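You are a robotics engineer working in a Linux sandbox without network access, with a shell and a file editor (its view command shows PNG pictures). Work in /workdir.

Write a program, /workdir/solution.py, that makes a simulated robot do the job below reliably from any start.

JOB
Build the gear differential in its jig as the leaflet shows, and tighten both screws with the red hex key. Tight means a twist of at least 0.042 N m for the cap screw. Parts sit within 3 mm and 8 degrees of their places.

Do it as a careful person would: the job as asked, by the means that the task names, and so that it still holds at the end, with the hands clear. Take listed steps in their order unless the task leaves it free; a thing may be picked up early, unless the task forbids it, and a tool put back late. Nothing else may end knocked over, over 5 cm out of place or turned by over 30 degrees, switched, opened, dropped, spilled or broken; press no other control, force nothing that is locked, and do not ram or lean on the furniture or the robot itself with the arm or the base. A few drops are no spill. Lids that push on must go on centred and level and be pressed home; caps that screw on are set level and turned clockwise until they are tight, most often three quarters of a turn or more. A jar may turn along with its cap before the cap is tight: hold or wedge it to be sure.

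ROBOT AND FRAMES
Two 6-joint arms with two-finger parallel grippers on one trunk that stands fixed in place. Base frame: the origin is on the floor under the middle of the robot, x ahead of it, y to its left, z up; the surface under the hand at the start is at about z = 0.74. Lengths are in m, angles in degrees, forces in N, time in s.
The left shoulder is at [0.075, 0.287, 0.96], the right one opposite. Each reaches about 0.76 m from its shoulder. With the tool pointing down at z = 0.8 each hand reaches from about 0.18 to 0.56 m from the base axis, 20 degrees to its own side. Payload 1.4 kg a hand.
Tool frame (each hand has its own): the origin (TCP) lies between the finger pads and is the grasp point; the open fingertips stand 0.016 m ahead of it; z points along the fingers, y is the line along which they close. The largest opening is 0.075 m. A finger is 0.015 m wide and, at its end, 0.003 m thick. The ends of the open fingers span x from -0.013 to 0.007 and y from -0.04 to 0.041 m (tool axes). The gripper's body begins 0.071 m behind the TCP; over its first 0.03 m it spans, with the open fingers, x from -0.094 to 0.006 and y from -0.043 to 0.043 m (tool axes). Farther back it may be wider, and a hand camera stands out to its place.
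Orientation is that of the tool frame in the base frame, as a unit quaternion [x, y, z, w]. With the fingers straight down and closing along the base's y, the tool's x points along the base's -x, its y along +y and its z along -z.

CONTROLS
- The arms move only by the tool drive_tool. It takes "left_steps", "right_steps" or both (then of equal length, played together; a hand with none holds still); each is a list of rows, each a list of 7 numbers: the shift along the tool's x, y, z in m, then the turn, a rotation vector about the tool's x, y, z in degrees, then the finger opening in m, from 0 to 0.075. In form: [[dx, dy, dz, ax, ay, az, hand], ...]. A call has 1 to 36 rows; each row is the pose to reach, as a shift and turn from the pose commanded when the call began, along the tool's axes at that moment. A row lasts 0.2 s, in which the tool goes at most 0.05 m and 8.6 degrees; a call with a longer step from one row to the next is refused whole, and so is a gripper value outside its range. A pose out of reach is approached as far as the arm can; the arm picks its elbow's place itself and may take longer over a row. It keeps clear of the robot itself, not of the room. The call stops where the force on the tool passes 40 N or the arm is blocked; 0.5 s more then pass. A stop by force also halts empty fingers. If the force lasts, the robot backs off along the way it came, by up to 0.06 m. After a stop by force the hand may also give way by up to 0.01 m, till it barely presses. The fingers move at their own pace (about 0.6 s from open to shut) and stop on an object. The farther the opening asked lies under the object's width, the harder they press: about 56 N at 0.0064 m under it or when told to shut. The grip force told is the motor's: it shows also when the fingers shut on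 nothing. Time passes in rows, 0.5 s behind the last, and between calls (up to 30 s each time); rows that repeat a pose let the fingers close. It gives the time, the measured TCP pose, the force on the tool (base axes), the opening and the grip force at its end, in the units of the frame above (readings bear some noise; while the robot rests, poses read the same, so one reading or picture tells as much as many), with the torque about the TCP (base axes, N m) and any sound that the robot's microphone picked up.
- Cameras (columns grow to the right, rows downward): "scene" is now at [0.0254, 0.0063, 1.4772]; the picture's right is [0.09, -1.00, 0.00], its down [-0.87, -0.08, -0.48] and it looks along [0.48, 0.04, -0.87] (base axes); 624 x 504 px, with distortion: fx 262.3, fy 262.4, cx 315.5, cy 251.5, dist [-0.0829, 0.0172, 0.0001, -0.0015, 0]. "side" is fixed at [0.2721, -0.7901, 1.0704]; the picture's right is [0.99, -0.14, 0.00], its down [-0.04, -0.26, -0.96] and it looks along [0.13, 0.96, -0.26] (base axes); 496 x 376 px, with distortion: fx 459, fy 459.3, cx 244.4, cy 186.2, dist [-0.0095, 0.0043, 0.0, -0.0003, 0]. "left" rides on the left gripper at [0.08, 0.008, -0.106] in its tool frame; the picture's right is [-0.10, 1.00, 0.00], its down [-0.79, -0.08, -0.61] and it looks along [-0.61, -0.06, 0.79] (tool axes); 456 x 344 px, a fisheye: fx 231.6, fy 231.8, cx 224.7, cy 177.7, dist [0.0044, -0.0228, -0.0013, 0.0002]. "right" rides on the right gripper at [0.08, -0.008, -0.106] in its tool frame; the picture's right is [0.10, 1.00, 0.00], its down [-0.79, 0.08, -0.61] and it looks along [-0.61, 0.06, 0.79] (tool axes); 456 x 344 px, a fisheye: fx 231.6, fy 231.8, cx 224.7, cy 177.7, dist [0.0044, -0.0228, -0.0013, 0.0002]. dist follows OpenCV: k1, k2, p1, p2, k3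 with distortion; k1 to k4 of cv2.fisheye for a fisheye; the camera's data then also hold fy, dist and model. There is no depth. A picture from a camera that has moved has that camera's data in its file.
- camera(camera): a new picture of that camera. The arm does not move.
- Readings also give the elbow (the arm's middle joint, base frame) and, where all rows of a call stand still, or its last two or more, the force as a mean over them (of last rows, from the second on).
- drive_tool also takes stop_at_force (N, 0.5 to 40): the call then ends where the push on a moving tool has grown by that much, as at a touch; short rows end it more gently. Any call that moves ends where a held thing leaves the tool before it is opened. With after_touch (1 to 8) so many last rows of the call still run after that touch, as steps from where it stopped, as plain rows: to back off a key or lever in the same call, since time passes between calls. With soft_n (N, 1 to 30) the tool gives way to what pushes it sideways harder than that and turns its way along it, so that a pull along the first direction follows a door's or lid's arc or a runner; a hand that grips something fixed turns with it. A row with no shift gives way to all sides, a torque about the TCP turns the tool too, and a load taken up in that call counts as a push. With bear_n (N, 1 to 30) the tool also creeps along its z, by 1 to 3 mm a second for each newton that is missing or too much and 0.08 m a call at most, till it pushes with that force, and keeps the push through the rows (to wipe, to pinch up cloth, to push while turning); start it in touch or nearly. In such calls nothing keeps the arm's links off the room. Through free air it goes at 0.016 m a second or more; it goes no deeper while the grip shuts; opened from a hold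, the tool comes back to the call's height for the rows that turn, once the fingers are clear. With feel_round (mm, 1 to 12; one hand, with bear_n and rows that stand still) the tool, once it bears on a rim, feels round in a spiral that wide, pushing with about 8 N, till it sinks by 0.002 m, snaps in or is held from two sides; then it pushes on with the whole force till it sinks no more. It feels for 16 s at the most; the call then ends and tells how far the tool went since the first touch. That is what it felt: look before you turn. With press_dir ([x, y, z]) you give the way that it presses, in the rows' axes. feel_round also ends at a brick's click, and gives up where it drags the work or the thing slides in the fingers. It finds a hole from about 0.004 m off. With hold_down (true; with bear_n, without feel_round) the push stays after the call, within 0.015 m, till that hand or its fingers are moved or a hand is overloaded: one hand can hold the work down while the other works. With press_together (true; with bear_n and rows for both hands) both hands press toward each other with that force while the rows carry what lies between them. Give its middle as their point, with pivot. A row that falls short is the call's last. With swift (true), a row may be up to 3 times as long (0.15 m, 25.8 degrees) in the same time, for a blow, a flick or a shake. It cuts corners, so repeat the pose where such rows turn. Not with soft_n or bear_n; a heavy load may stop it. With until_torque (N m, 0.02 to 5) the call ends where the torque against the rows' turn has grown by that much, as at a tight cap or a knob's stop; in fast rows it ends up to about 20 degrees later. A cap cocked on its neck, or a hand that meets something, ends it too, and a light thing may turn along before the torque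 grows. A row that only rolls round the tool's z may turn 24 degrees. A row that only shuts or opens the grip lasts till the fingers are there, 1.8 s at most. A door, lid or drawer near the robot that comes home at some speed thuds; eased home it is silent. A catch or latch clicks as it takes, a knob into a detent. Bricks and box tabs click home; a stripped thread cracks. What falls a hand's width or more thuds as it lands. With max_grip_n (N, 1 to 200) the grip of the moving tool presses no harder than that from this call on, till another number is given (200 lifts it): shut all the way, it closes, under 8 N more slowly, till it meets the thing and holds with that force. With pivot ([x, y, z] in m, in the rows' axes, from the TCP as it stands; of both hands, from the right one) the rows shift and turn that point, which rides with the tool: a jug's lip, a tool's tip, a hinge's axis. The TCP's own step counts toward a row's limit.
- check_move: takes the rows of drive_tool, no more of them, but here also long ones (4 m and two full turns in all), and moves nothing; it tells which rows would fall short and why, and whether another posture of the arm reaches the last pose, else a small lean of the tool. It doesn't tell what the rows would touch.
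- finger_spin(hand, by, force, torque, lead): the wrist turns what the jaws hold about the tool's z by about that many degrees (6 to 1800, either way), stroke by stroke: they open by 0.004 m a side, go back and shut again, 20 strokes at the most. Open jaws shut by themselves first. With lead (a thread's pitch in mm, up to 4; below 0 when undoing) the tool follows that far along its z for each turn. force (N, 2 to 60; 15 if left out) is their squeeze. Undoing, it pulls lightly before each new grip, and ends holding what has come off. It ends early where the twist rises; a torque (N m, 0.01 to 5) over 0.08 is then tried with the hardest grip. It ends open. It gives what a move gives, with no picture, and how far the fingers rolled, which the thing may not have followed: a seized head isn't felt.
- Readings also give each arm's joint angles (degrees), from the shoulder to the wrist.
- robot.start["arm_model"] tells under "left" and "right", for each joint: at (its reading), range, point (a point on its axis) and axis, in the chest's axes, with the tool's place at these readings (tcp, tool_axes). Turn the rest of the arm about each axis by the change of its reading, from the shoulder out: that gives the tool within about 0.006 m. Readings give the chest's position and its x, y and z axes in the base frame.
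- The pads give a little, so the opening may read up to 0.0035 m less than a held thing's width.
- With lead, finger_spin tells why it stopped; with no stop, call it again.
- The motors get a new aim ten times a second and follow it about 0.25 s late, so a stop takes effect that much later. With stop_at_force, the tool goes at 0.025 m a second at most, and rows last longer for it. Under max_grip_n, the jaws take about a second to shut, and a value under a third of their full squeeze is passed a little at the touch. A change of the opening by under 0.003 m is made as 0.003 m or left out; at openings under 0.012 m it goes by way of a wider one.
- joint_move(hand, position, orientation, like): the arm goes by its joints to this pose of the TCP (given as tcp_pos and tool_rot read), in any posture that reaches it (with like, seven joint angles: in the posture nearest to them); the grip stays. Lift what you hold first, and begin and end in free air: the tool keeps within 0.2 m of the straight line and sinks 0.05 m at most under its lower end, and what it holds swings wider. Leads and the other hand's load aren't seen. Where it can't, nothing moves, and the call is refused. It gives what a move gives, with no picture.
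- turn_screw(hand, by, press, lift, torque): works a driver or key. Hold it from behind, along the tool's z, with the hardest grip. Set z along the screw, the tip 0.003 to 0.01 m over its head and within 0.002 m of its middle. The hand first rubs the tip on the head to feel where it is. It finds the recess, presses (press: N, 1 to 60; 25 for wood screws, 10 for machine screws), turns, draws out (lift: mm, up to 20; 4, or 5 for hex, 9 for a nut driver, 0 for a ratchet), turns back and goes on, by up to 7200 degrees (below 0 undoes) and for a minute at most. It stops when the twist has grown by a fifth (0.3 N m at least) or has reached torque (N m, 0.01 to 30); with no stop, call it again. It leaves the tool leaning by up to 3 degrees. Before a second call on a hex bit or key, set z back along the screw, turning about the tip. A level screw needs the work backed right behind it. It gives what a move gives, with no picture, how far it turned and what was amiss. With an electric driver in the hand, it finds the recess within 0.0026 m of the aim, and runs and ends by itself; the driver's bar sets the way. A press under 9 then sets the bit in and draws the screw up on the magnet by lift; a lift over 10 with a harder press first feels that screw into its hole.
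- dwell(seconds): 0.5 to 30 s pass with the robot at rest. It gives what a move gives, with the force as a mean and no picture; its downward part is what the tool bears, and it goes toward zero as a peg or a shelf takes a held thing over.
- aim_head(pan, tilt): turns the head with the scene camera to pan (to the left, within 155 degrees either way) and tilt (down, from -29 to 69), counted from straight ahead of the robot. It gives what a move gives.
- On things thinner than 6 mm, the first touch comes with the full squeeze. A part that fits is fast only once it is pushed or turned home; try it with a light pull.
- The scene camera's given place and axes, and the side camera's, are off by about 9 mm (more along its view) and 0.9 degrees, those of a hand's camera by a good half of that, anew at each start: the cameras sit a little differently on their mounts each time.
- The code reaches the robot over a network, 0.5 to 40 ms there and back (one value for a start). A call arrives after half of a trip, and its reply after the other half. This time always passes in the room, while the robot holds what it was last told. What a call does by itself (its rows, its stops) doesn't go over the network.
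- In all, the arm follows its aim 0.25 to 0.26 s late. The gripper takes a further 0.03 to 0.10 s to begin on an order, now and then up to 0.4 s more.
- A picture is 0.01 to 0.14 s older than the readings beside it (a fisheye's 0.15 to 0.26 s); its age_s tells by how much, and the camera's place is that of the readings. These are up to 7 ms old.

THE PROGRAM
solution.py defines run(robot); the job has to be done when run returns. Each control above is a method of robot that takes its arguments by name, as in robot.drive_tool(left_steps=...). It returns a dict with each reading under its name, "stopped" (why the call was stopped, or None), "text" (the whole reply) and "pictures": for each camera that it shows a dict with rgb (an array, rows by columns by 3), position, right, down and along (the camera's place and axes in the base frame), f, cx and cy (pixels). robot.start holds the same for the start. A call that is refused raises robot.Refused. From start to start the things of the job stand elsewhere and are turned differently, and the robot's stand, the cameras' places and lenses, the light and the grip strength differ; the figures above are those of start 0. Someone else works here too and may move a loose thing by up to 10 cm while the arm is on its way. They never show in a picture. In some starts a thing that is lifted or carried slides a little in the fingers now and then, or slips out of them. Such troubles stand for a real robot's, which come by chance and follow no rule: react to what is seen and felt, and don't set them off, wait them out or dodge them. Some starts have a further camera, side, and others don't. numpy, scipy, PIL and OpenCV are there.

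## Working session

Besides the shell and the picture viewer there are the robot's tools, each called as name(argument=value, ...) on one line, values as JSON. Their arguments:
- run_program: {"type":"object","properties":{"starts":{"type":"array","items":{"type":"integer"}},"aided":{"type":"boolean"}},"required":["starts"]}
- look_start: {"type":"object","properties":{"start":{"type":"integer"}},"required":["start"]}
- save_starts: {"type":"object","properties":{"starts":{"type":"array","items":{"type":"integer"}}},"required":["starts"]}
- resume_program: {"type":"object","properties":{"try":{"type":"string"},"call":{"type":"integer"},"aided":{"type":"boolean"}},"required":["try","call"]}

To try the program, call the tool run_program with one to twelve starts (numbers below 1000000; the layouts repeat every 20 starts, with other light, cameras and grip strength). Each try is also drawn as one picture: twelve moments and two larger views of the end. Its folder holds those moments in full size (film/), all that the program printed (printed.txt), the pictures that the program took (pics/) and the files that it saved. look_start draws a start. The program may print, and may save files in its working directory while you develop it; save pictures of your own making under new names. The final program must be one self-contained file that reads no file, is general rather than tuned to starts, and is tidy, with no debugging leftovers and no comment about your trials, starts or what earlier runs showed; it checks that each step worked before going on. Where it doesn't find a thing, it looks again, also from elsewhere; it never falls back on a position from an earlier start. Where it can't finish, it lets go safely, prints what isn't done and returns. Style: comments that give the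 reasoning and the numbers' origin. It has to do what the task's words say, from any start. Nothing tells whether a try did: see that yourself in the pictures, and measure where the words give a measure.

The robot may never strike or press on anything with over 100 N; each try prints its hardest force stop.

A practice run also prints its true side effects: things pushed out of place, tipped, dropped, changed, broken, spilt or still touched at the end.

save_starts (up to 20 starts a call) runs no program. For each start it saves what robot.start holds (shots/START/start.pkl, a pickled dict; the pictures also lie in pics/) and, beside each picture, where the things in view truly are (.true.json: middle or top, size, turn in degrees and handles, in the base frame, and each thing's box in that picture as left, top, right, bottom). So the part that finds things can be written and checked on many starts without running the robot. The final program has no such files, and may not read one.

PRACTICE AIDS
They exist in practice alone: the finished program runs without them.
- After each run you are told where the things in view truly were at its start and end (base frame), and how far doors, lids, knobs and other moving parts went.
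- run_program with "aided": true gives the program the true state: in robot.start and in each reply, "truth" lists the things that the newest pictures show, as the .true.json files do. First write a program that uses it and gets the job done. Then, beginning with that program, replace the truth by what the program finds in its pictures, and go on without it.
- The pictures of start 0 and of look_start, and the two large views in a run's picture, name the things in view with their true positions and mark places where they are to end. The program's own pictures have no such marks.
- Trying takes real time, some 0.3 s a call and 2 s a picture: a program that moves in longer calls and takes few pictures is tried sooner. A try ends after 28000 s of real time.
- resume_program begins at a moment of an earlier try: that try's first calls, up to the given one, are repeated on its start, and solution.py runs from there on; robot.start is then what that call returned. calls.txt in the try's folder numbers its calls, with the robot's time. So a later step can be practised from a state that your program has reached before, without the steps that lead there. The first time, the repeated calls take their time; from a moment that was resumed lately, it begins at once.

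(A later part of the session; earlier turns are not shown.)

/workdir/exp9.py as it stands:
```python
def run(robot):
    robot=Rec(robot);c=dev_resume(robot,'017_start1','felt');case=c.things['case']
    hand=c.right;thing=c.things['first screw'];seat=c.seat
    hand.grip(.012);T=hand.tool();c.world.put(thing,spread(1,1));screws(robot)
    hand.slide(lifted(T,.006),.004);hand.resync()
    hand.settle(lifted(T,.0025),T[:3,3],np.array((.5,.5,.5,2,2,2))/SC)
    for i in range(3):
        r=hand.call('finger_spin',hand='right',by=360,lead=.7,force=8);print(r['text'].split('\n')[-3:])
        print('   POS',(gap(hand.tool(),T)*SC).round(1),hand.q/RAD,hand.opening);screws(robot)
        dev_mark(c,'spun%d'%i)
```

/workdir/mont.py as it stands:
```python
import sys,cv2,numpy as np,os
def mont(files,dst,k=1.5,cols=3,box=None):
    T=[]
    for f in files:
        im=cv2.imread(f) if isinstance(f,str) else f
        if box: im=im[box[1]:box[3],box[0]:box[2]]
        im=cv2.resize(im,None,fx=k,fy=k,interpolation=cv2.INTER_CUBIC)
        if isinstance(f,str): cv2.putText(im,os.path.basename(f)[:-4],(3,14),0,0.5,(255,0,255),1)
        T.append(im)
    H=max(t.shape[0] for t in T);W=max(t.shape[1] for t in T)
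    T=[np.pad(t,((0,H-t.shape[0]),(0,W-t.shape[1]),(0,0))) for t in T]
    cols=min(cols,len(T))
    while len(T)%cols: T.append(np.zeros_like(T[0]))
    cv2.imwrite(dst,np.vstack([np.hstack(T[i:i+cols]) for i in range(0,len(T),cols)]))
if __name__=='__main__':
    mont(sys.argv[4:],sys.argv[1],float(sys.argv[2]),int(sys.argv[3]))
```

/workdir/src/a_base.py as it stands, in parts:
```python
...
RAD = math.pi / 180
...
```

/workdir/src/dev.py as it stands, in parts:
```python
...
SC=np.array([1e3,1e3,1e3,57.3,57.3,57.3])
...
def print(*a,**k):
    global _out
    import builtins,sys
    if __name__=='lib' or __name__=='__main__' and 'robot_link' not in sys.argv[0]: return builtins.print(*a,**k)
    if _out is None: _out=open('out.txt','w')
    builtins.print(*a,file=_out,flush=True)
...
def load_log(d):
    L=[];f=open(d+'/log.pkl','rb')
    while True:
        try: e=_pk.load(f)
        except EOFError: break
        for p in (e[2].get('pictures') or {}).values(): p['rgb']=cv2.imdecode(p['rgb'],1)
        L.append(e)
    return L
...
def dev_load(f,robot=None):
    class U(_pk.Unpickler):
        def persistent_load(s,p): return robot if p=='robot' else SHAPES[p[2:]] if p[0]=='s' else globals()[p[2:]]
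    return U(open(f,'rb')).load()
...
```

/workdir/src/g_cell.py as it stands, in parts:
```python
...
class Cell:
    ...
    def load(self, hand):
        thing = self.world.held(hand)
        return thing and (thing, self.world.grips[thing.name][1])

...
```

View /workdir/view/a.png

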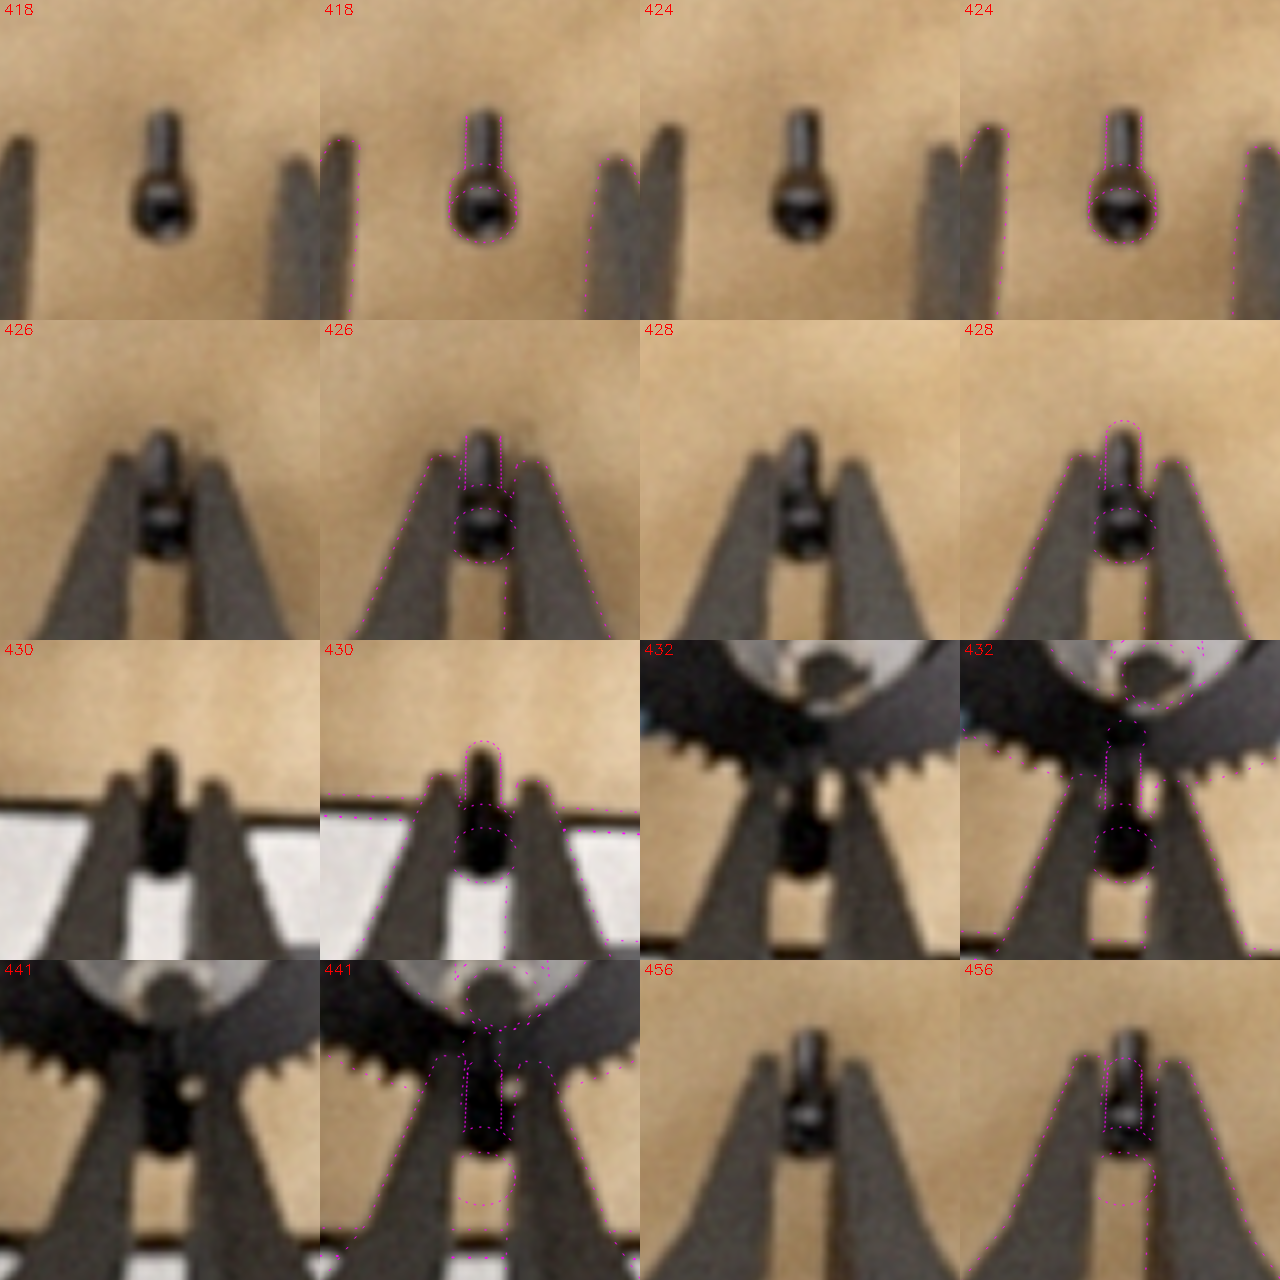

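```bash
cd /workdir && python3 - <<'E'
import json,glob
seen=set()
for f in sorted(glob.glob('shots/1/pics/*.true.json'))[:2]:
    for t in json.load(open(f)) if isinstance(json.load(open(f)),list) else json.load(open(f))['things']:
        if t['name'] not in seen:
            seen.add(t['name']);print({k:v for k,v in t.items() if k not in('box',)})
E
cat lib.py | head -40; cat exp14.py
```

```text
{'name': 'differential case', 'centre': [0.245, 0.128, 0.762], 'size': [0.054, 0.054, 0.044], 'yaw': 81.0, 'tilt': 0, 'foot_top_z': [0.74, 0.784]}
{'name': 'sun gear', 'centre': [0.364, 0.384, 0.759], 'size': [0.028, 0.028, 0.038], 'yaw': 28.0, 'tilt': 0, 'foot_top_z': [0.74, 0.778]}
{'name': 'planet cross', 'centre': [0.46, 0.142, 0.748], 'size': [0.049, 0.049, 0.015], 'yaw': 54.0, 'tilt': 5, 'foot_top_z': [0.739, 0.758]}
{'name': 'gasket', 'centre': [0.29, -0.144, 0.758], 'size': [0.054, 0.054, 0.002], 'yaw': -85.0, 'tilt': 0, 'foot_top_z': [0.757, 0.758]}
{'name': 'ring gear', 'centre': [0.461, -0.132, 0.75], 'size': [0.059, 0.059, 0.021], 'yaw': 102.0, 'tilt': 0, 'foot_top_z': [0.74, 0.761]}
{'name': 'hub bearing', 'centre': [0.283, -0.215, 0.76], 'size': [0.032, 0.032, 0.008], 'yaw': -85.0, 'tilt': 0, 'foot_top_z': [0.756, 0.764]}
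{'name': 'drive cup', 'centre': [0.27, 0.192, 0.759], 'size': [0.016, 0.016, 0.022], 'yaw': 57.0, 'tilt': 0, 'foot_top_z': [0.748, 0.77]}
{'name': 'cap screw', 'centre': [0.36, -0.135, 0.757], 'size': [0.007, 0.007, 0.018], 'yaw': -175.0, 'tilt': 0, 'foot_top_z': [0.748, 0.766]}
{'name': 'red hex key', 'centre': [0.397, -0.229, 0.795], 'size': [0.056, 0.014, 0.094], 'yaw': -85.0, 'tilt': 0, 'foot_top_z': [0.748, 0.842]}
{'name': 'flange board', 'centre': [0.339, -0.186, 0.762], 'size': [0.18, 0.18, 0.044], 'yaw': -85.0, 'tilt': 0, 'foot_top_z': [0.74, 0.784]}
{'name': 'differential jig', 'centre': [0.355, 0.02, 0.761], 'size': [0.12, 0.084, 0.043], 'yaw': -90.0, 'tilt': 0, 'foot_top_z': [0.74, 0.783]}
{'name': 'gear board', 'centre': [0.355, 0.23, 0.759], 'size': [0.18, 0.18, 0.039], 'yaw': -90.0, 'tilt': 0, 'foot_top_z': [0.74, 0.779]}
import glob,os,sys,pickle
for _f in sorted(glob.glob('/workdir/src/[a-z]_*.py'))+['/workdir/src/dev.py']: exec(compile(open(_f).read(),_f,'exec'))
from mont import mont
def overlay(v,things,others=(),k=2,box=None,gamma=1):
    im=v.rgb[:,:,::-1].copy()
    if gamma!=1: im=((im/255.)**gamma*255).astype(np.uint8)
    x0,y0,x1,y1=box if box is not None else (0,0,im.shape[1],im.shape[0])
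    M=np.array([[k,0,-k*x0+(k-1)/2],[0,k,-k*y0+(k-1)/2]],float)
    im=cv2.warpAffine(im,M,(int((x1-x0)*k),int((y1-y0)*k)),flags=cv2.INTER_CUBIC)
    for t in things:
        e=Edges(v,t,list(others)+list(things),most=3000)
        for p,n in zip(e.px@M[:,:2].T+M[:,2],e.n):
            d=np.array([n[1],-n[0]])*0.8
            cv2.line(im,tuple(np.int32((p-d)*16)),tuple(np.int32((p+d)*16)),(255,0,255),1,cv2.LINE_AA,4)
    return im
def around(v,p,r):
    c=v.project(np.array(p,float));w=r/norm(p-v.T[:3,3])*v.f[0];return (c[0]-w,c[1]-w,c[0]+w,c[1]+w)
def crop(v,things,p,r,size=300,others=(),gamma=1):
    b=around(v,p,r);return cv2.resize(overlay(v,things,others,size/(b[2]-b[0]),b,gamma),(size,size))
def run(robot):
    robot=Rec(robot);c=dev_resume(robot,'028_start1','calibrated');hand=c.right;key=c.things['key'];a0=c.a0;top=np.array([.3553,.0428,.8195])
    G=lambda:c.world.grips['key'][1];rng=np.random.default_rng(1)
    pose=lambda a,z:frame(top+z*Z,rz(a*RAD))@inv(G())
    arc=lambda a,b,z:[hand.joints_for(pose(t,z),1.5*RAD) for t in np.linspace(a,b,2+int(abs(a-b)/6))]
    def turn(a,b,z,F,hold=1):
        path=np.array(arc(a,b,z));cmd=[k+hand.lead(q,-F*Z,G()[:3,3]) for q,k in zip(path[1:],hand.led(path))]
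        r=hand.play(cmd+cmd[-1:]*hold);lag=wrap(math.atan2(key.T[1,0],key.T[0,0])/RAD-b,360);d=(key.T[:3,3]-top)*1e3
        print('   %4d'%(a0-b),d.round(1),'lag %.2f dq %.2f'%(lag,(cmd[-1]-hand.q)[5]/RAD),'T',r['right_wrist_torque'][2],[l for l in r['text'].split('\n') if 'sound' in l or 'crack' in l or 'hear' in l]);return lag,d
    a=0;F=3;ins=0
    for n in range(8):
        J=hand.chain.jacobian(hand.q);v=np.cross(J[3:,1],top-hand.chain.links(hand.q)[1][1]);off=v/v[2]*.0015
        for i in range(2):
            c.look(hand);hand.settle(lifted(pose(a0-a,0),off),top+off,np.array((.25,.25,.7,1,1,4))/SC,5)
        q=hand.q.copy();dq=np.zeros(6);dq[1]=hand.band[1,1]+.0015/abs(v[2]);tip=G()[:3,3]
        hand.play([q+dq+hand.lead(q,-1*Z,tip),q+dq+hand.lead(q,-F*Z,tip)]);d=(key.T[:3,3]-top)*1e3;print('down',d.round(1),hand.force)
        lag=0;marked=0;first=a
        while a<187 and lag<12:
            inside=d[2]<-1.6 and norm(d[:2])<2.2
            if not inside and (norm(d[:2])>1.8 and a>first): break
            step=(6 if lag<.5 else 2) if inside else 12
            lag,d=turn(a0-a,a0-a-step,-.001,F+2*inside,0 if not inside else 1);a+=step
            if d[2]<-1.6 and not marked: marked=1;ins+=1;c.a=a;c.top2=top;dev_mark(c,'in%d'%n)
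        screws(robot,'scene')
        if lag>=12: break
        turn(a0-a,a0-a+2.5,-.001,0);a-=2.5
        hand.slide(pose(a0-a,.005),.004,False);print('up',((key.T[:3,3]-top)*1e3).round(1))
        if a>130: hand.glide(arc(a0-a,a0,.006),.04);a=0;print('back',((key.T[:3,3]-top)*1e3).round(1),hand.band/RAD)
        c.a=a;c.top2=top;dev_mark(c,'stroke%d'%n)
        if ins>=3: break
```

```bash
cd /workdir && python3 - <<'E'
from lib import *
L=load_log('runs/031_start52')
for i in (391,392,393,394,450,451):
    n,k,r,_=L[i]
    print(i,n,{a:b for a,b in k.items() if 'steps' not in a},len(k.get('right_steps',[])),r.get('t'),r.get('right_tcp_pos'),r.get('right_ft_force'),r.get('right_opening'))
print(L[393][2]['text'][:1500]);print(np.array(L[393][1]['right_steps'])[:2])
E
grep -l "feel_round" exp*.py aid.py; grep -h -B3 -A3 "feel_round" exp9.py exp10.py 2>/dev/null | head -40; grep -h "first touch" runs/0[12]*/out.txt runs/0[12]*/printed.txt | cut -c1-250 | sort -u | head
```

```text
391 drive_tool {} 5 745.5 [0.4077, -0.0666, 0.8432] [-0.7, -0.4, 1.5] 0.0051
392 drive_tool {} 11 748.3 [0.4069, -0.0672, 0.8422] [1.4, 0.6, 6.1] 0.0051
393 drive_tool {'bear_n': 6, 'feel_round': 3, 'press_dir': [0.010613530788626618, -0.056822762429517566, 0.998327865299811]} 10 765.0 [0.4062, -0.066, 0.8416] [-2.0, -2.4, 4.4] 0.0051
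394 drive_tool {} 8 767.2 [0.4085, -0.0629, 0.8465] [-0.7, -1.2, 1.2] 0.0051
450 drive_tool {} 12 869.7 [0.4061, -0.065, 0.833] [-0.3, 0.2, 2.1] 0.0053
451 drive_tool {'bear_n': 6, 'feel_round': 3, 'press_dir': [0.005455639673827738, -0.05244658686908969, 0.9986088280811123]} 10 887.6 [0.4072, -0.0658, 0.8321] [-3.7, -2.7, 5.2] 0.0053
t: 765.0
left_tcp_pos: [0.2462, 0.4139, 0.98]
left_tool_rot: [-0.003, 1.0, 0.003, -0.015]
left_ft_force: [-1.3, 0.2, -1.3]
left_mean force: [-0.11, -0.07, 0.05]
left_wrist_torque: [-0.01, 0.01, 0.0]
left_opening: 0.075
left_grip_force: 0.0
left_joint angles: [-25.7, -2.0, 0.0, 106.9, 76.6, 91.0, -25.5]
left_elbow: [0.0701, 0.305, 1.2239]
right_tcp_pos: [0.4062, -0.066, 0.8416]
right_tool_rot: [-0.683, 0.731, 0.016, -0.008]
right_ft_force: [-2.0, -2.4, 4.4]
right_mean force: [0.1, 0.24, 6.45]
right_wrist_torque: [-0.01, -0.03, 0.05]
right_opening: 0.0051
right_grip_force: 57.2
right_joint angles: [37.9, 45.0, 0.0, 73.5, 62.5, 88.2, -48.2]
right_elbow: [0.2229, -0.1729, 1.1469]
right joints allow a turn about the tool's z of: [170.0, -70.0]
the right tool went since the first touch: [0.0, -0.0001, 0.0]
chest position: [-0.0002, 0.0, 0.96]
chest axes: [[1.0, 0.0, 0.0001], [0.0, 1.0, 0.0], [-0.0001, 0.0, 1.0]]
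head pan, tilt: [0.0, 60.1]
[[ 0.001  0.001 -0.015  0.69  -0.177  0.052  0.   ]
 [ 0.001  0.001 -0.015  0.69  -0.177  0.052  0.   ]]
  [315 drive_tool] stopped in row 10 (right hand): it sank and bears again, or is held from two sides; the commanded pose is now the measured one | t: 416.1 ; the right tool went since the first touch: [0.0009, 0.0015, -0.0098] ; stopped in row 10 (r
the right tool went since the first touch: [0.0009, 0.0015, -0.0098]
```

```bash
cd /workdir && grep "look \(28\|38\|40\|43\|46\|49\|51\|54\|56\|65\|78\|112\|114\) " runs/031_start44/out.txt | cut -c1-200; python3 show.py 031_start44 38 46 51 54 56 65 -r 0 -s 300 -c 3
```

```text
 look 28 right flange board 0.02 UNSTEADY
 look 38 right jig 0.36|gear board 0.39|case 0.71 [ 8.4  6.3  2.3  0.9  0.3 -0.2] v5.1 m16 UNSTEADY
 look 40 right jig 0.42|gear board 0.83|case 0.72 [ 1.   3.  -0.3 -0.1  0.3  0.2] v1.1 m16 
 look 43 right jig 0.46|gear board 0.75|case 0.66 [-1.7  2.3  0.3 -0.1  0.  -0.4] v0.7 m46 
 look 46 right jig 0.46|gear board 0.87|case 0.62 [-0.9  2.6  0.   0.   0.1 -0.3] v0.6 m23 
 look 49 right jig 0.34|gear board 0.84|case 0.60 [-0.2  2.2  0.1  0.4  0.2  0.8] v1.7 m6 
 look 51 right jig 0.36|gear board 0.69 
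 look 54 right jig 0.01|flange board 0.02|gear board 0.03 UNSTEADY
 look 56 right jig 0.23|gear board 0.04 UNSTEADY
 look 65 right jig 0.21|gear board 0.04 UNSTEADY
 look 78 right jig 0.43|gear board 0.90 
 look 112 right jig 0.22|gear board 0.03|flange board 0.01 UNSTEADY
 look 114 right jig 0.17|gear board 0.02 UNSTEADY
[38, 46, 51, 54, 56, 65]
```

View /workdir/view/a.png

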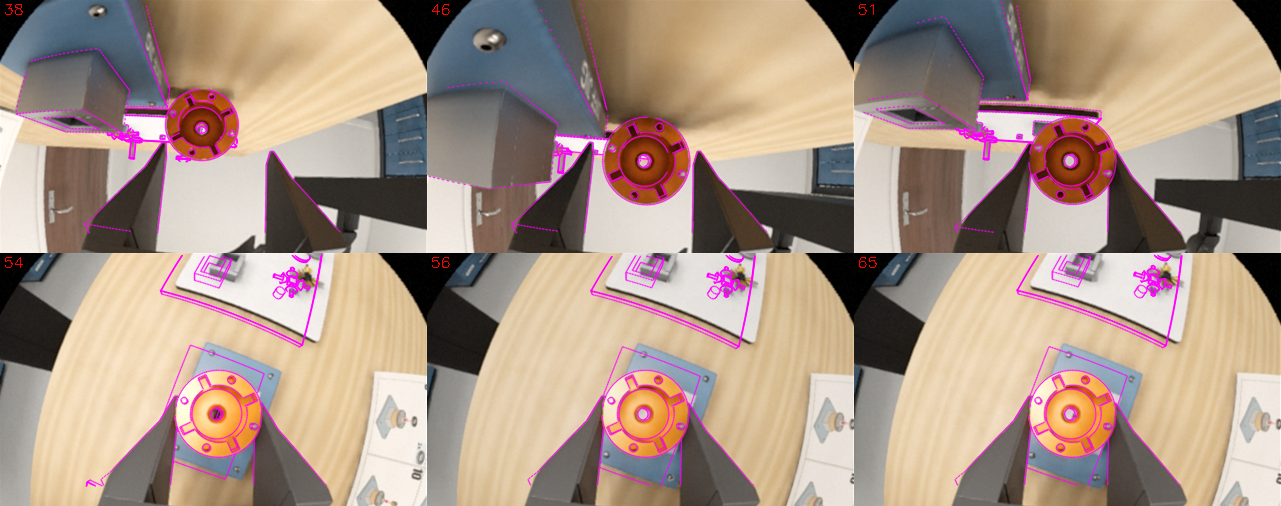

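```bash
cd /workdir && python3 - <<'E'
from lib import *
for f in ['031_start41/cp_case','031_start42/cp_case','031_start52/cp_ring','031_start44/cp_stock','031_start47/cp_stock']:
    c=dev_load('runs/%s.pkl'%f)
    for h in c.hands:
        s=np.sqrt(c.world.P.diagonal()[c.world.slot[h.name]])
        print(f,h.name,'off',(h.fix[:6]/RAD).round(1),'sd',(s[:6]/RAD).round(1),'sag',(h.fix[18:22]/RAD).round(1),(s[18:22]/RAD).round(1),'cam',(h.fix[12:18]*SC).round(1))
E
grep -c . runs/031_start52/out.txt; grep -o "m[0-9]\+" runs/031_start52/out.txt | sort | uniq -c | sort -k2.2n | tail -12
```

```text
031_start41/cp_case left off [ 0.2  0.   0.9  0.1 -1.3  0.4] sd [0.9 0.9 0.5 0.5 0.1 0.2] sag [ 0.3 -0.2  0.5  1.1] [0.2 0.8 0.7 0.3] cam [ 2.   0.7  3.2 -0.  -0.2  0.1]
031_start41/cp_case right off [ 1.1 -0.4  0.3 -0.6  2.5 -0.8] sd [0.9 1.  0.9 0.8 0.2 0.2] sag [0.3 0.2 0.5 0.8] [0.6 1.  1.  0.6] cam [ 1.3  2.  -4.9  0.4 -0.3  0.2]
031_start42/cp_case left off [ 0.8  0.2 -0.2  1.3 -0.2  0.8] sd [0.9 0.7 0.4 0.3 0.1 0.2] sag [ 0.4 -0.1  0.4  1. ] [0.2 0.7 0.5 0.2] cam [-1.7  1.5  0.2  0.5  0.4  0.3]
031_start42/cp_case right off [ 0.9  0.1  0.7 -1.2  0.8 -2.3] sd [0.9 0.9 0.7 0.5 0.1 0.2] sag [ 0.4 -0.2 -0.   1.3] [0.3 0.9 0.8 0.4] cam [ 0.8  1.8 -1.1 -0.4  0.3 -0. ]
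031_start52/cp_ring left off [ 0.6 -0.5 -0.1 -0.8  1.2  0.1] sd [0.9 0.6 0.4 0.3 0.1 0.1] sag [ 0.5 -0.3  0.5  0.8] [0.2 0.5 0.5 0.1] cam [ 2.1 -3.7  2.   0.5 -0.2  0. ]
031_start52/cp_ring right off [ 0.4  0.   0.1 -3.   1.1 -0.3] sd [0.9 0.7 0.5 0.4 0.1 0.1] sag [0.5 0.1 0.1 0.9] [0.2 0.7 0.7 0.2] cam [ 2.9 -3.9 -1.3  0.5  0.3  0.6]
031_start44/cp_stock left off [ 1.1 -1.2  0.3  0.5 -1.1 -3.2] sd [0.9 1.3 1.3 1.1 0.2 0.2] sag [ 0.3 -0.2  0.2  1.4] [0.6 1.1 1.1 0.4] cam [ 7.5 -0.4  7.4  0.   0.5 -0. ]
031_start44/cp_stock right off [ 0.6 -2.4 -0.6 -2.8  1.8  1.6] sd [0.9 1.2 1.2 0.9 0.2 0.3] sag [-0.6  0.   0.1  1. ] [0.5 1.1 1.1 0.6] cam [-4.6 -3.3  0.9 -0.2 -0.1  0.1]
031_start47/cp_stock left off [ 0.7 -0.3  1.1 -0.3 -0.7  1.4] sd [0.9 1.1 1.  0.9 0.2 0.3] sag [-0.1  0.   0.4  1.6] [0.6 1.  1.  0.5] cam [ 6.5 -6.8  7.3  0.   0.2  0.1]
031_start47/cp_stock right off [ 1.5 -0.5 -0.  -1.4  2.5  0.3] sd [0.9 1.1 1.  0.8 0.2 0.2] sag [0.3 0.2 0.3 1.2] [0.6 1.1 1.1 0.5] cam [-0.8 -0.8  8.1  0.3 -0.   0.3]
654
      1 m4
      1 m5
      1 m6
      1 m7
      9 m3
     17 m2
     24 m0
     46 m1
```

```bash
cd /workdir && grep -h "inspect\|placed\|hover\|short\|^plan\|gripped" runs/031_start52/out.txt | head -75 | cut -c1-150; sed -n 1,75p src/h_find.py
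```

```text
plan case right 0.25 [48. 61. 57. 65. -1. 54.] [ 34.  50.  74.  60.  -1. -26.] 0.07 lean 0 [0. 0. 8.]
gripped 0.0532 [-0.2  0.  -0.9  0.5  1.1 -0.7]
   hover [ 0.1  0.3 16.1  0.1  0.1  0.2]
   short [ 0.8  0.9 -0.5  0.2 -0.  -0. ] [1.3 1.6 2.4]
   short [ 0.8  0.9 -0.5  0.2 -0.  -0. ] [1.3 1.6 2.4]
   short [ 0.8  0.9 -0.5  0.2 -0.  -0. ] [1.3 1.6 2.4]
   inspect 0: 0.68 [ 0.  -0.1 -0.1 -0.2 -0.  -0. ]
   inspect 4: 0.68 [ 0.  -0.1 -0.1 -0.2 -0.  -0.1]
   inspect 9: 0.68 [ 0.  -0.1 -0.1 -0.2 -0.  -0. ]
   inspect 14: 0.19 [-0.2 -1.9  8.4 -3.3 -5.9  0.7]
  THING case placed [405.4 -79.7 790.3] tilt 0 yaw 90 | truth [-0.4 -0.3  0.7] tilt 0 yaw 90
plan lower sun left 3.96 [ 13.  43. 114.  30.  31. -70.] [-48.  36. 100.   4.  -3.  -3.] 0.044 lean 40 [ 3.   0.  13.3]
gripped 0.0264 [-0.   0.7  0.7  1.4  0.1 -0.2]
   hover [ 0.2  0.2 31.2  0.2  0.  -0.3]
   short [-1.1 -0.3  4.9  0.2  0.3 -0.1] [-2.2  2.   4.7]
   short [-1.1 -0.3  4.9  0.2  0.3 -0.1] [-2.2  2.   4.7]
   short [ 0.9  0.1  3.3 -1.6 -0.6 -0.7] [-5.2  5.8  6.9]
plan lower sun left 3.83 [ 14.  47. 109.  35.  35. -69.] [-48.  39.  92.  14.  -2.  -2.] 0.044 lean 35 [ 3.  -0.  13.3]
gripped 0.0262 [ 0.1 -0.2  0.5  0.6  0.4  0.1]
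   hover [ 0.   0.6 31.3  0.3  0.1 -1.1]
   short [ 0.1  0.3  0.4  0.1  0.  -0.1] [-0.5 -0.3 -1.2]
   short [ 0.1  0.3  0.4  0.1  0.  -0.1] [-0.5 -0.3 -1.2]
   short [ 0.1  0.3  0.4  0.1  0.  -0.1] [-0.5 -0.3 -1.2]
   inspect 0: 0.66 [-1.2  1.8  0.2  4.2  2.8 -0. ]
   inspect 4: 0.66 [-1.3  2.3  0.6  4.7  2.9 -0. ]
   inspect 9: 0.67 [-1.8  3.4  1.4  6.3  3.4  0. ]
   inspect 14: 0.13 [-0.3 -0.3 13.6  1.3 -2.3  0. ]
   inspect 19: 0.15 [-0.4  0.4 17.4 -1.7 -4.   0. ]
   inspect 24: 0.14 [ 0.3 -1.2 22.1 -8.1 -1.4 -0. ]
   inspect 29: 0.12 [-0.3 -0.3 25.9 -8.3 -3.3 -0. ]
  THING lower sun placed [405.6 -79.7 777.1] tilt 0 yaw -135 | truth [-0.6  0.7 -0.1] tilt 0 yaw 57
plan cross left 5.47 [-26.  58.  69.  32.  17.   7.] [-48.  34. 107.  -6.  -3.  -2.] 0.044 lean 45 [ 3.5 -0.  15.3]
gripped 0.0268 [-0.  -0.4  1.1  1.  -0.9  0.2]
   hover [ 0.2 -0.7 11.2  2.6  2.2  0.1]
   short [-0.   0.3  0.1  0.2  0.2  0.1] [-0.6 -0.1  0.4]
   short [-0.   0.3  0.1  0.2  0.2  0.1] [-0.6 -0.1  0.4]
   short [-0.   0.3  0.1  0.2  0.2  0.1] [-0.6 -0.1  0.4]
   inspect 0: 0.54 [ 0.1 -0.  -0.1 -0.7  0.9 -0.3]
   inspect 4: 0.53 [ 0.1  0.  -0.  -0.6  1.2 -0.5]
   inspect 9: 0.53 [ 0.   0.   0.  -0.4  1.4 -0.4]
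  THING cross placed [405.2 -79.5 799.9] tilt 0 yaw 134 | truth [-0.2 -0.5  0.1] tilt 0 yaw 135
plan upper sun left 0.8 [-18.  42.  93.  31.  -2.  -3.] [-48.  57.  50.  58.  -2.  -2.] 0.024 lean 15 [0. 0. 8.]
gripped 0.0067 [ 0.1 -0.   0.7 -0.1 -0.3 -0. ]
   hover [-0.1 -0.   4.9  0.4  0.1  0.3]
   short [-0.3 -0.1 -2.   0.1  0.  -0.2] [-0.5  0.3  0. ]
   short [-0.3 -0.1 -2.   0.1  0.  -0.2] [-0.5  0.3  0. ]
   short [-0.3 -0.1 -2.   0.1  0.  -0.2] [-0.5  0.3  0. ]
   inspect 0: 0.51 [ 0.4  0.1 -0.4 -0.6  0.6 -0. ]
   inspect 4: 0.51 [ 0.4  0.2 -0.3 -0.6  0.6 -0. ]
  THING upper sun placed [404.5 -79.8 822.5] tilt 180 yaw 149 | truth [ 0.5 -0.2  0.5] tilt 179 yaw -123
plan gasket right 1.4 [ 10.  36. 110.  38.  -1.  -5.] [30. 49. 71. 63. -1. 15.] 0.07 lean 0 [ 0.   0.  13.5]
gripped 0.0528 [ 0.2  0.6  1.   0.1 -0.2  0.1]
   hover [ 0.1 -0.2  9.3 -0.  -0.2  0.3]
   short [ 0.5  0.8  1.3  0.2 -0.4 -0.1] [-0.5 -0.1 -0.2]
   short [ 0.5  0.8  1.3  0.2 -0.4 -0.1] [-0.5 -0.1 -0.2]
   short [ 0.5  0.8  1.3  0.2 -0.4 -0.1] [-0.5 -0.1 -0.2]
   inspect 0: 0.77 [ 0.1  0.1 -0.1 -0.6  0.3 -0.3]
   inspect 4: 0.77 [ 0.   0.1 -0.1 -0.6  0.4 -0.2]
  THING gasket placed [405.5 -79.7 807.4] tilt 0 yaw 89 | truth [ 0.5 -0.3  0.6] tilt 0 yaw -91
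plan ring right 0.53 [-28.  29. 122.  33. -11.   1.] [30. 48. 69. 65. -1. 16.] 0.035 lean 0 [ 0.  0. 11.]
gripped 0.0186 [ 0.3 -0.2  0.3 -0.  -0.2  0.1]
   hover [-0.  -0.2 35.3  0.2 -0.1 -0.2]
   hover [ 0.1 -0.1  6.1  0.   0.2 -0.2]
   short [ 0.5  0.3  4.3  0.  -0.  -0.1] [2.4 1.7 4. ]
   short [-0.4  0.8  3.2  0.1  0.1  3.8] [-0.4 -0.5  4.5]
   short [ 1.1 -0.7  2.7  0.2 -0.2  0.1] [-0.6  1.2 -0.4]
   short [ 0.2 -1.1  0.1 -0.4 -0.3 -2.8] [-0.2 -0.1  0.8]
   short [ 0.2 -1.1  0.1 -0.4 -0.3 -2.8] [-0.2 -0.1  0.8]
   short [ 0.2 -1.1  0.1 -0.4 -0.3 -2.8] [-0.2 -0.1  0.8]
   inspect 0: 0.71 [ 0.2 -0.1 -0.4 -0.8  1.  -0.6]
   inspect 4: 0.71 [ 0.1 -0.1 -0.3 -0.7  1.1 -0.6]
   inspect 9: 0.71 [ 0.1 -0.1 -0.3 -0.7  1.2 -0.6]
   inspect 14: 0.60 [-0.1  0.4  1.   2.8 -0.3 -0.2]
   inspect 19: 0.19 [ -0.9  -2.9  15.6 -11.    4.4  -4.2]
   inspect 24: 0.17 [ 0.4  0.8 26.4 -2.6 12.2  0.6]


# ---------------------------------------------------------------------------- finding things

def tones(rgb):
    """Log brightness, red over green and green over blue: shade shifts mostly the first."""
    c = np.log(np.maximum(np.asarray(rgb, np.float32), 0) + 12)
    return np.stack([c[..., 1], c[..., 0] - c[..., 1], c[..., 1] - c[..., 2]], -1)


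def within(polygon, xy, margin):
    """Whether points lie inside a convex polygon by at least the margin."""
    inward = unit(np.roll(polygon, 1, 0) - polygon)[:, ::-1] * [1, -1]
    inward *= np.sign((polygon.mean(0) - polygon[0]) @ inward[0])
    return np.all([(xy - p) @ n > margin for p, n in zip(polygon, inward)], 0)


def furniture(view):
    """From a picture of the whole table: its outline, the jig and boards, and the leaflet as an obstacle."""
    step, corner = 0.002, np.array([0.05, -0.9])
    xy = corner + step * np.stack(np.indices((550, 900)), -1)
    px = view.project(np.concatenate([xy, np.full(xy.shape[:2] + (1,), TABLE + 0.008)], -1))
    light, red, yellow = np.moveaxis(tones(view.sample(px)) - tones(WOOD) * [1, 0, 0], -1, 0)
    wood = (light > -0.7) & (red > 0.07) & (red < 0.3) & (yellow > 0.18) & (yellow < 0.6) & view.usable(px)
    wood = cv2.morphologyEx(wood.astype(np.uint8), cv2.MORPH_OPEN, np.ones((5, 5)))
    _, labels, stats, _ = cv2.connectedComponentsWithStats(wood)
    if len(stats) < 2:
        raise Trouble("the table is not in view")
    hull = cv2.convexHull(cv2.findNonZero(np.isin(labels, 1 + np.flatnonzero(stats[1:, 4] > 0.2 * stats[1:, 4].max())).astype(np.uint8)))
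    table = cv2.fillConvexPoly(np.zeros_like(wood), hull, 1) > 0
    white = table & (light > -0.35) & (np.abs(red) < 0.08) & (yellow < 0.16)
    blue = table & (red < -0.1) & (yellow < 0)

    def rectangle(mask, kind, least):
        """The place, within 45 degrees of square, where the kind's outline has most of `mask` in it and least round it."""
        half, best = SHAPES[kind].hi[:2], (least, None)
        grid = step * (np.stack(np.indices((141, 141)), -1) - 70)
        for yaw in np.arange(-44, 45, 2) * RAD:
            out = (np.abs(grid @ rz(yaw)[:2, :2]) - half).max(-1)
            inner, outer = (out < 0) & (out > -0.025), (out > 0) & (out < 0.015)
            match = cv2.filter2D(mask.astype(np.float32), -1, inner / inner.sum() - outer / outer.sum())
            if match.max() > best[0]:
                best = match.max(), frame([*xy.reshape(-1, 2)[match.argmax()], TABLE], rz(yaw))
        if best[1] is None:
            raise Trouble(f"no {kind} in view")
        return best[1], (np.abs((xy - best[1][:2, 3]) @ best[1][:2, :2]) - half).max(-1) < 0.02

    marks, boards = [Thing("jig", SHAPES["jig"], rectangle(blue, "jig", 0.3)[0])], []
    for _ in range(2):
        T, covered = rectangle(white & (xy[..., 0] < marks[0].T[0, 3] + 0.16), "gear board", 0.45)
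        white &= ~covered
        # The green gasket and the blue bearing tell the flange board.
        boards.append(((covered & (red < -0.15)).sum(), T))
    marks += [Thing(name, SHAPES[name], T) for name, (_, T) in zip(MARKS[1:], sorted(boards, key=lambda b: b[0]))]
    for thing in marks:
        fit_thing(thing, [view], [], spread([3, 3, 0.01], [0.01, 0.01, 2]), (2, 2))
    print("marks", [((t.T[:2, 3] * 1e3).round(1), round(rotvec(t.T)[2] / RAD, 1)) for t in marks])  #dev

    # The leaflet is the large white patch that is left; its foot is the patch's longest edge that faces the robot.
    sheet = cv2.morphologyEx(white.astype(np.uint8), cv2.MORPH_OPEN, np.ones((3, 3)))
    _, labels, stats, _ = cv2.connectedComponentsWithStats(sheet)
    walls = []
    if len(stats) > 1 and stats[1:, 4].max() * step ** 2 > 0.01:
        ring = cv2.convexHull(cv2.findNonZero((labels == 1 + stats[1:, 4].argmax()).astype(np.uint8)))
        ring = corner + step * cv2.approxPolyDP(ring, 4, True)[:, 0, ::-1]
        a, b = max(((a, b) for a, b in zip(ring, np.roll(ring, 1, 0)) if (a + b)[0] / 2 < ring[:, 0].mean()),
                   key=lambda edge: abs(edge[0][1] - edge[1][1]))
        half = max(norm(b - a) / MM / 2, 210) + 10
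        # It stands 270 mm high and leans back by some 27 degrees; the block is a little steeper.
        block = Block("white", [(x, y, z) for z, front in ((0, -5), (280, 110)) for x, y in
                                ((front, -half), (220, -half), (220, half), (front, half))])
        walls = [Thing("leaflet", Shape([block], 20), frame([*(a + b) / 2, TABLE], rz(math.atan((a - b)[0] / (b - a)[1]))))]
    return corner + step * hull[:, 0, ::-1], marks, walls
```

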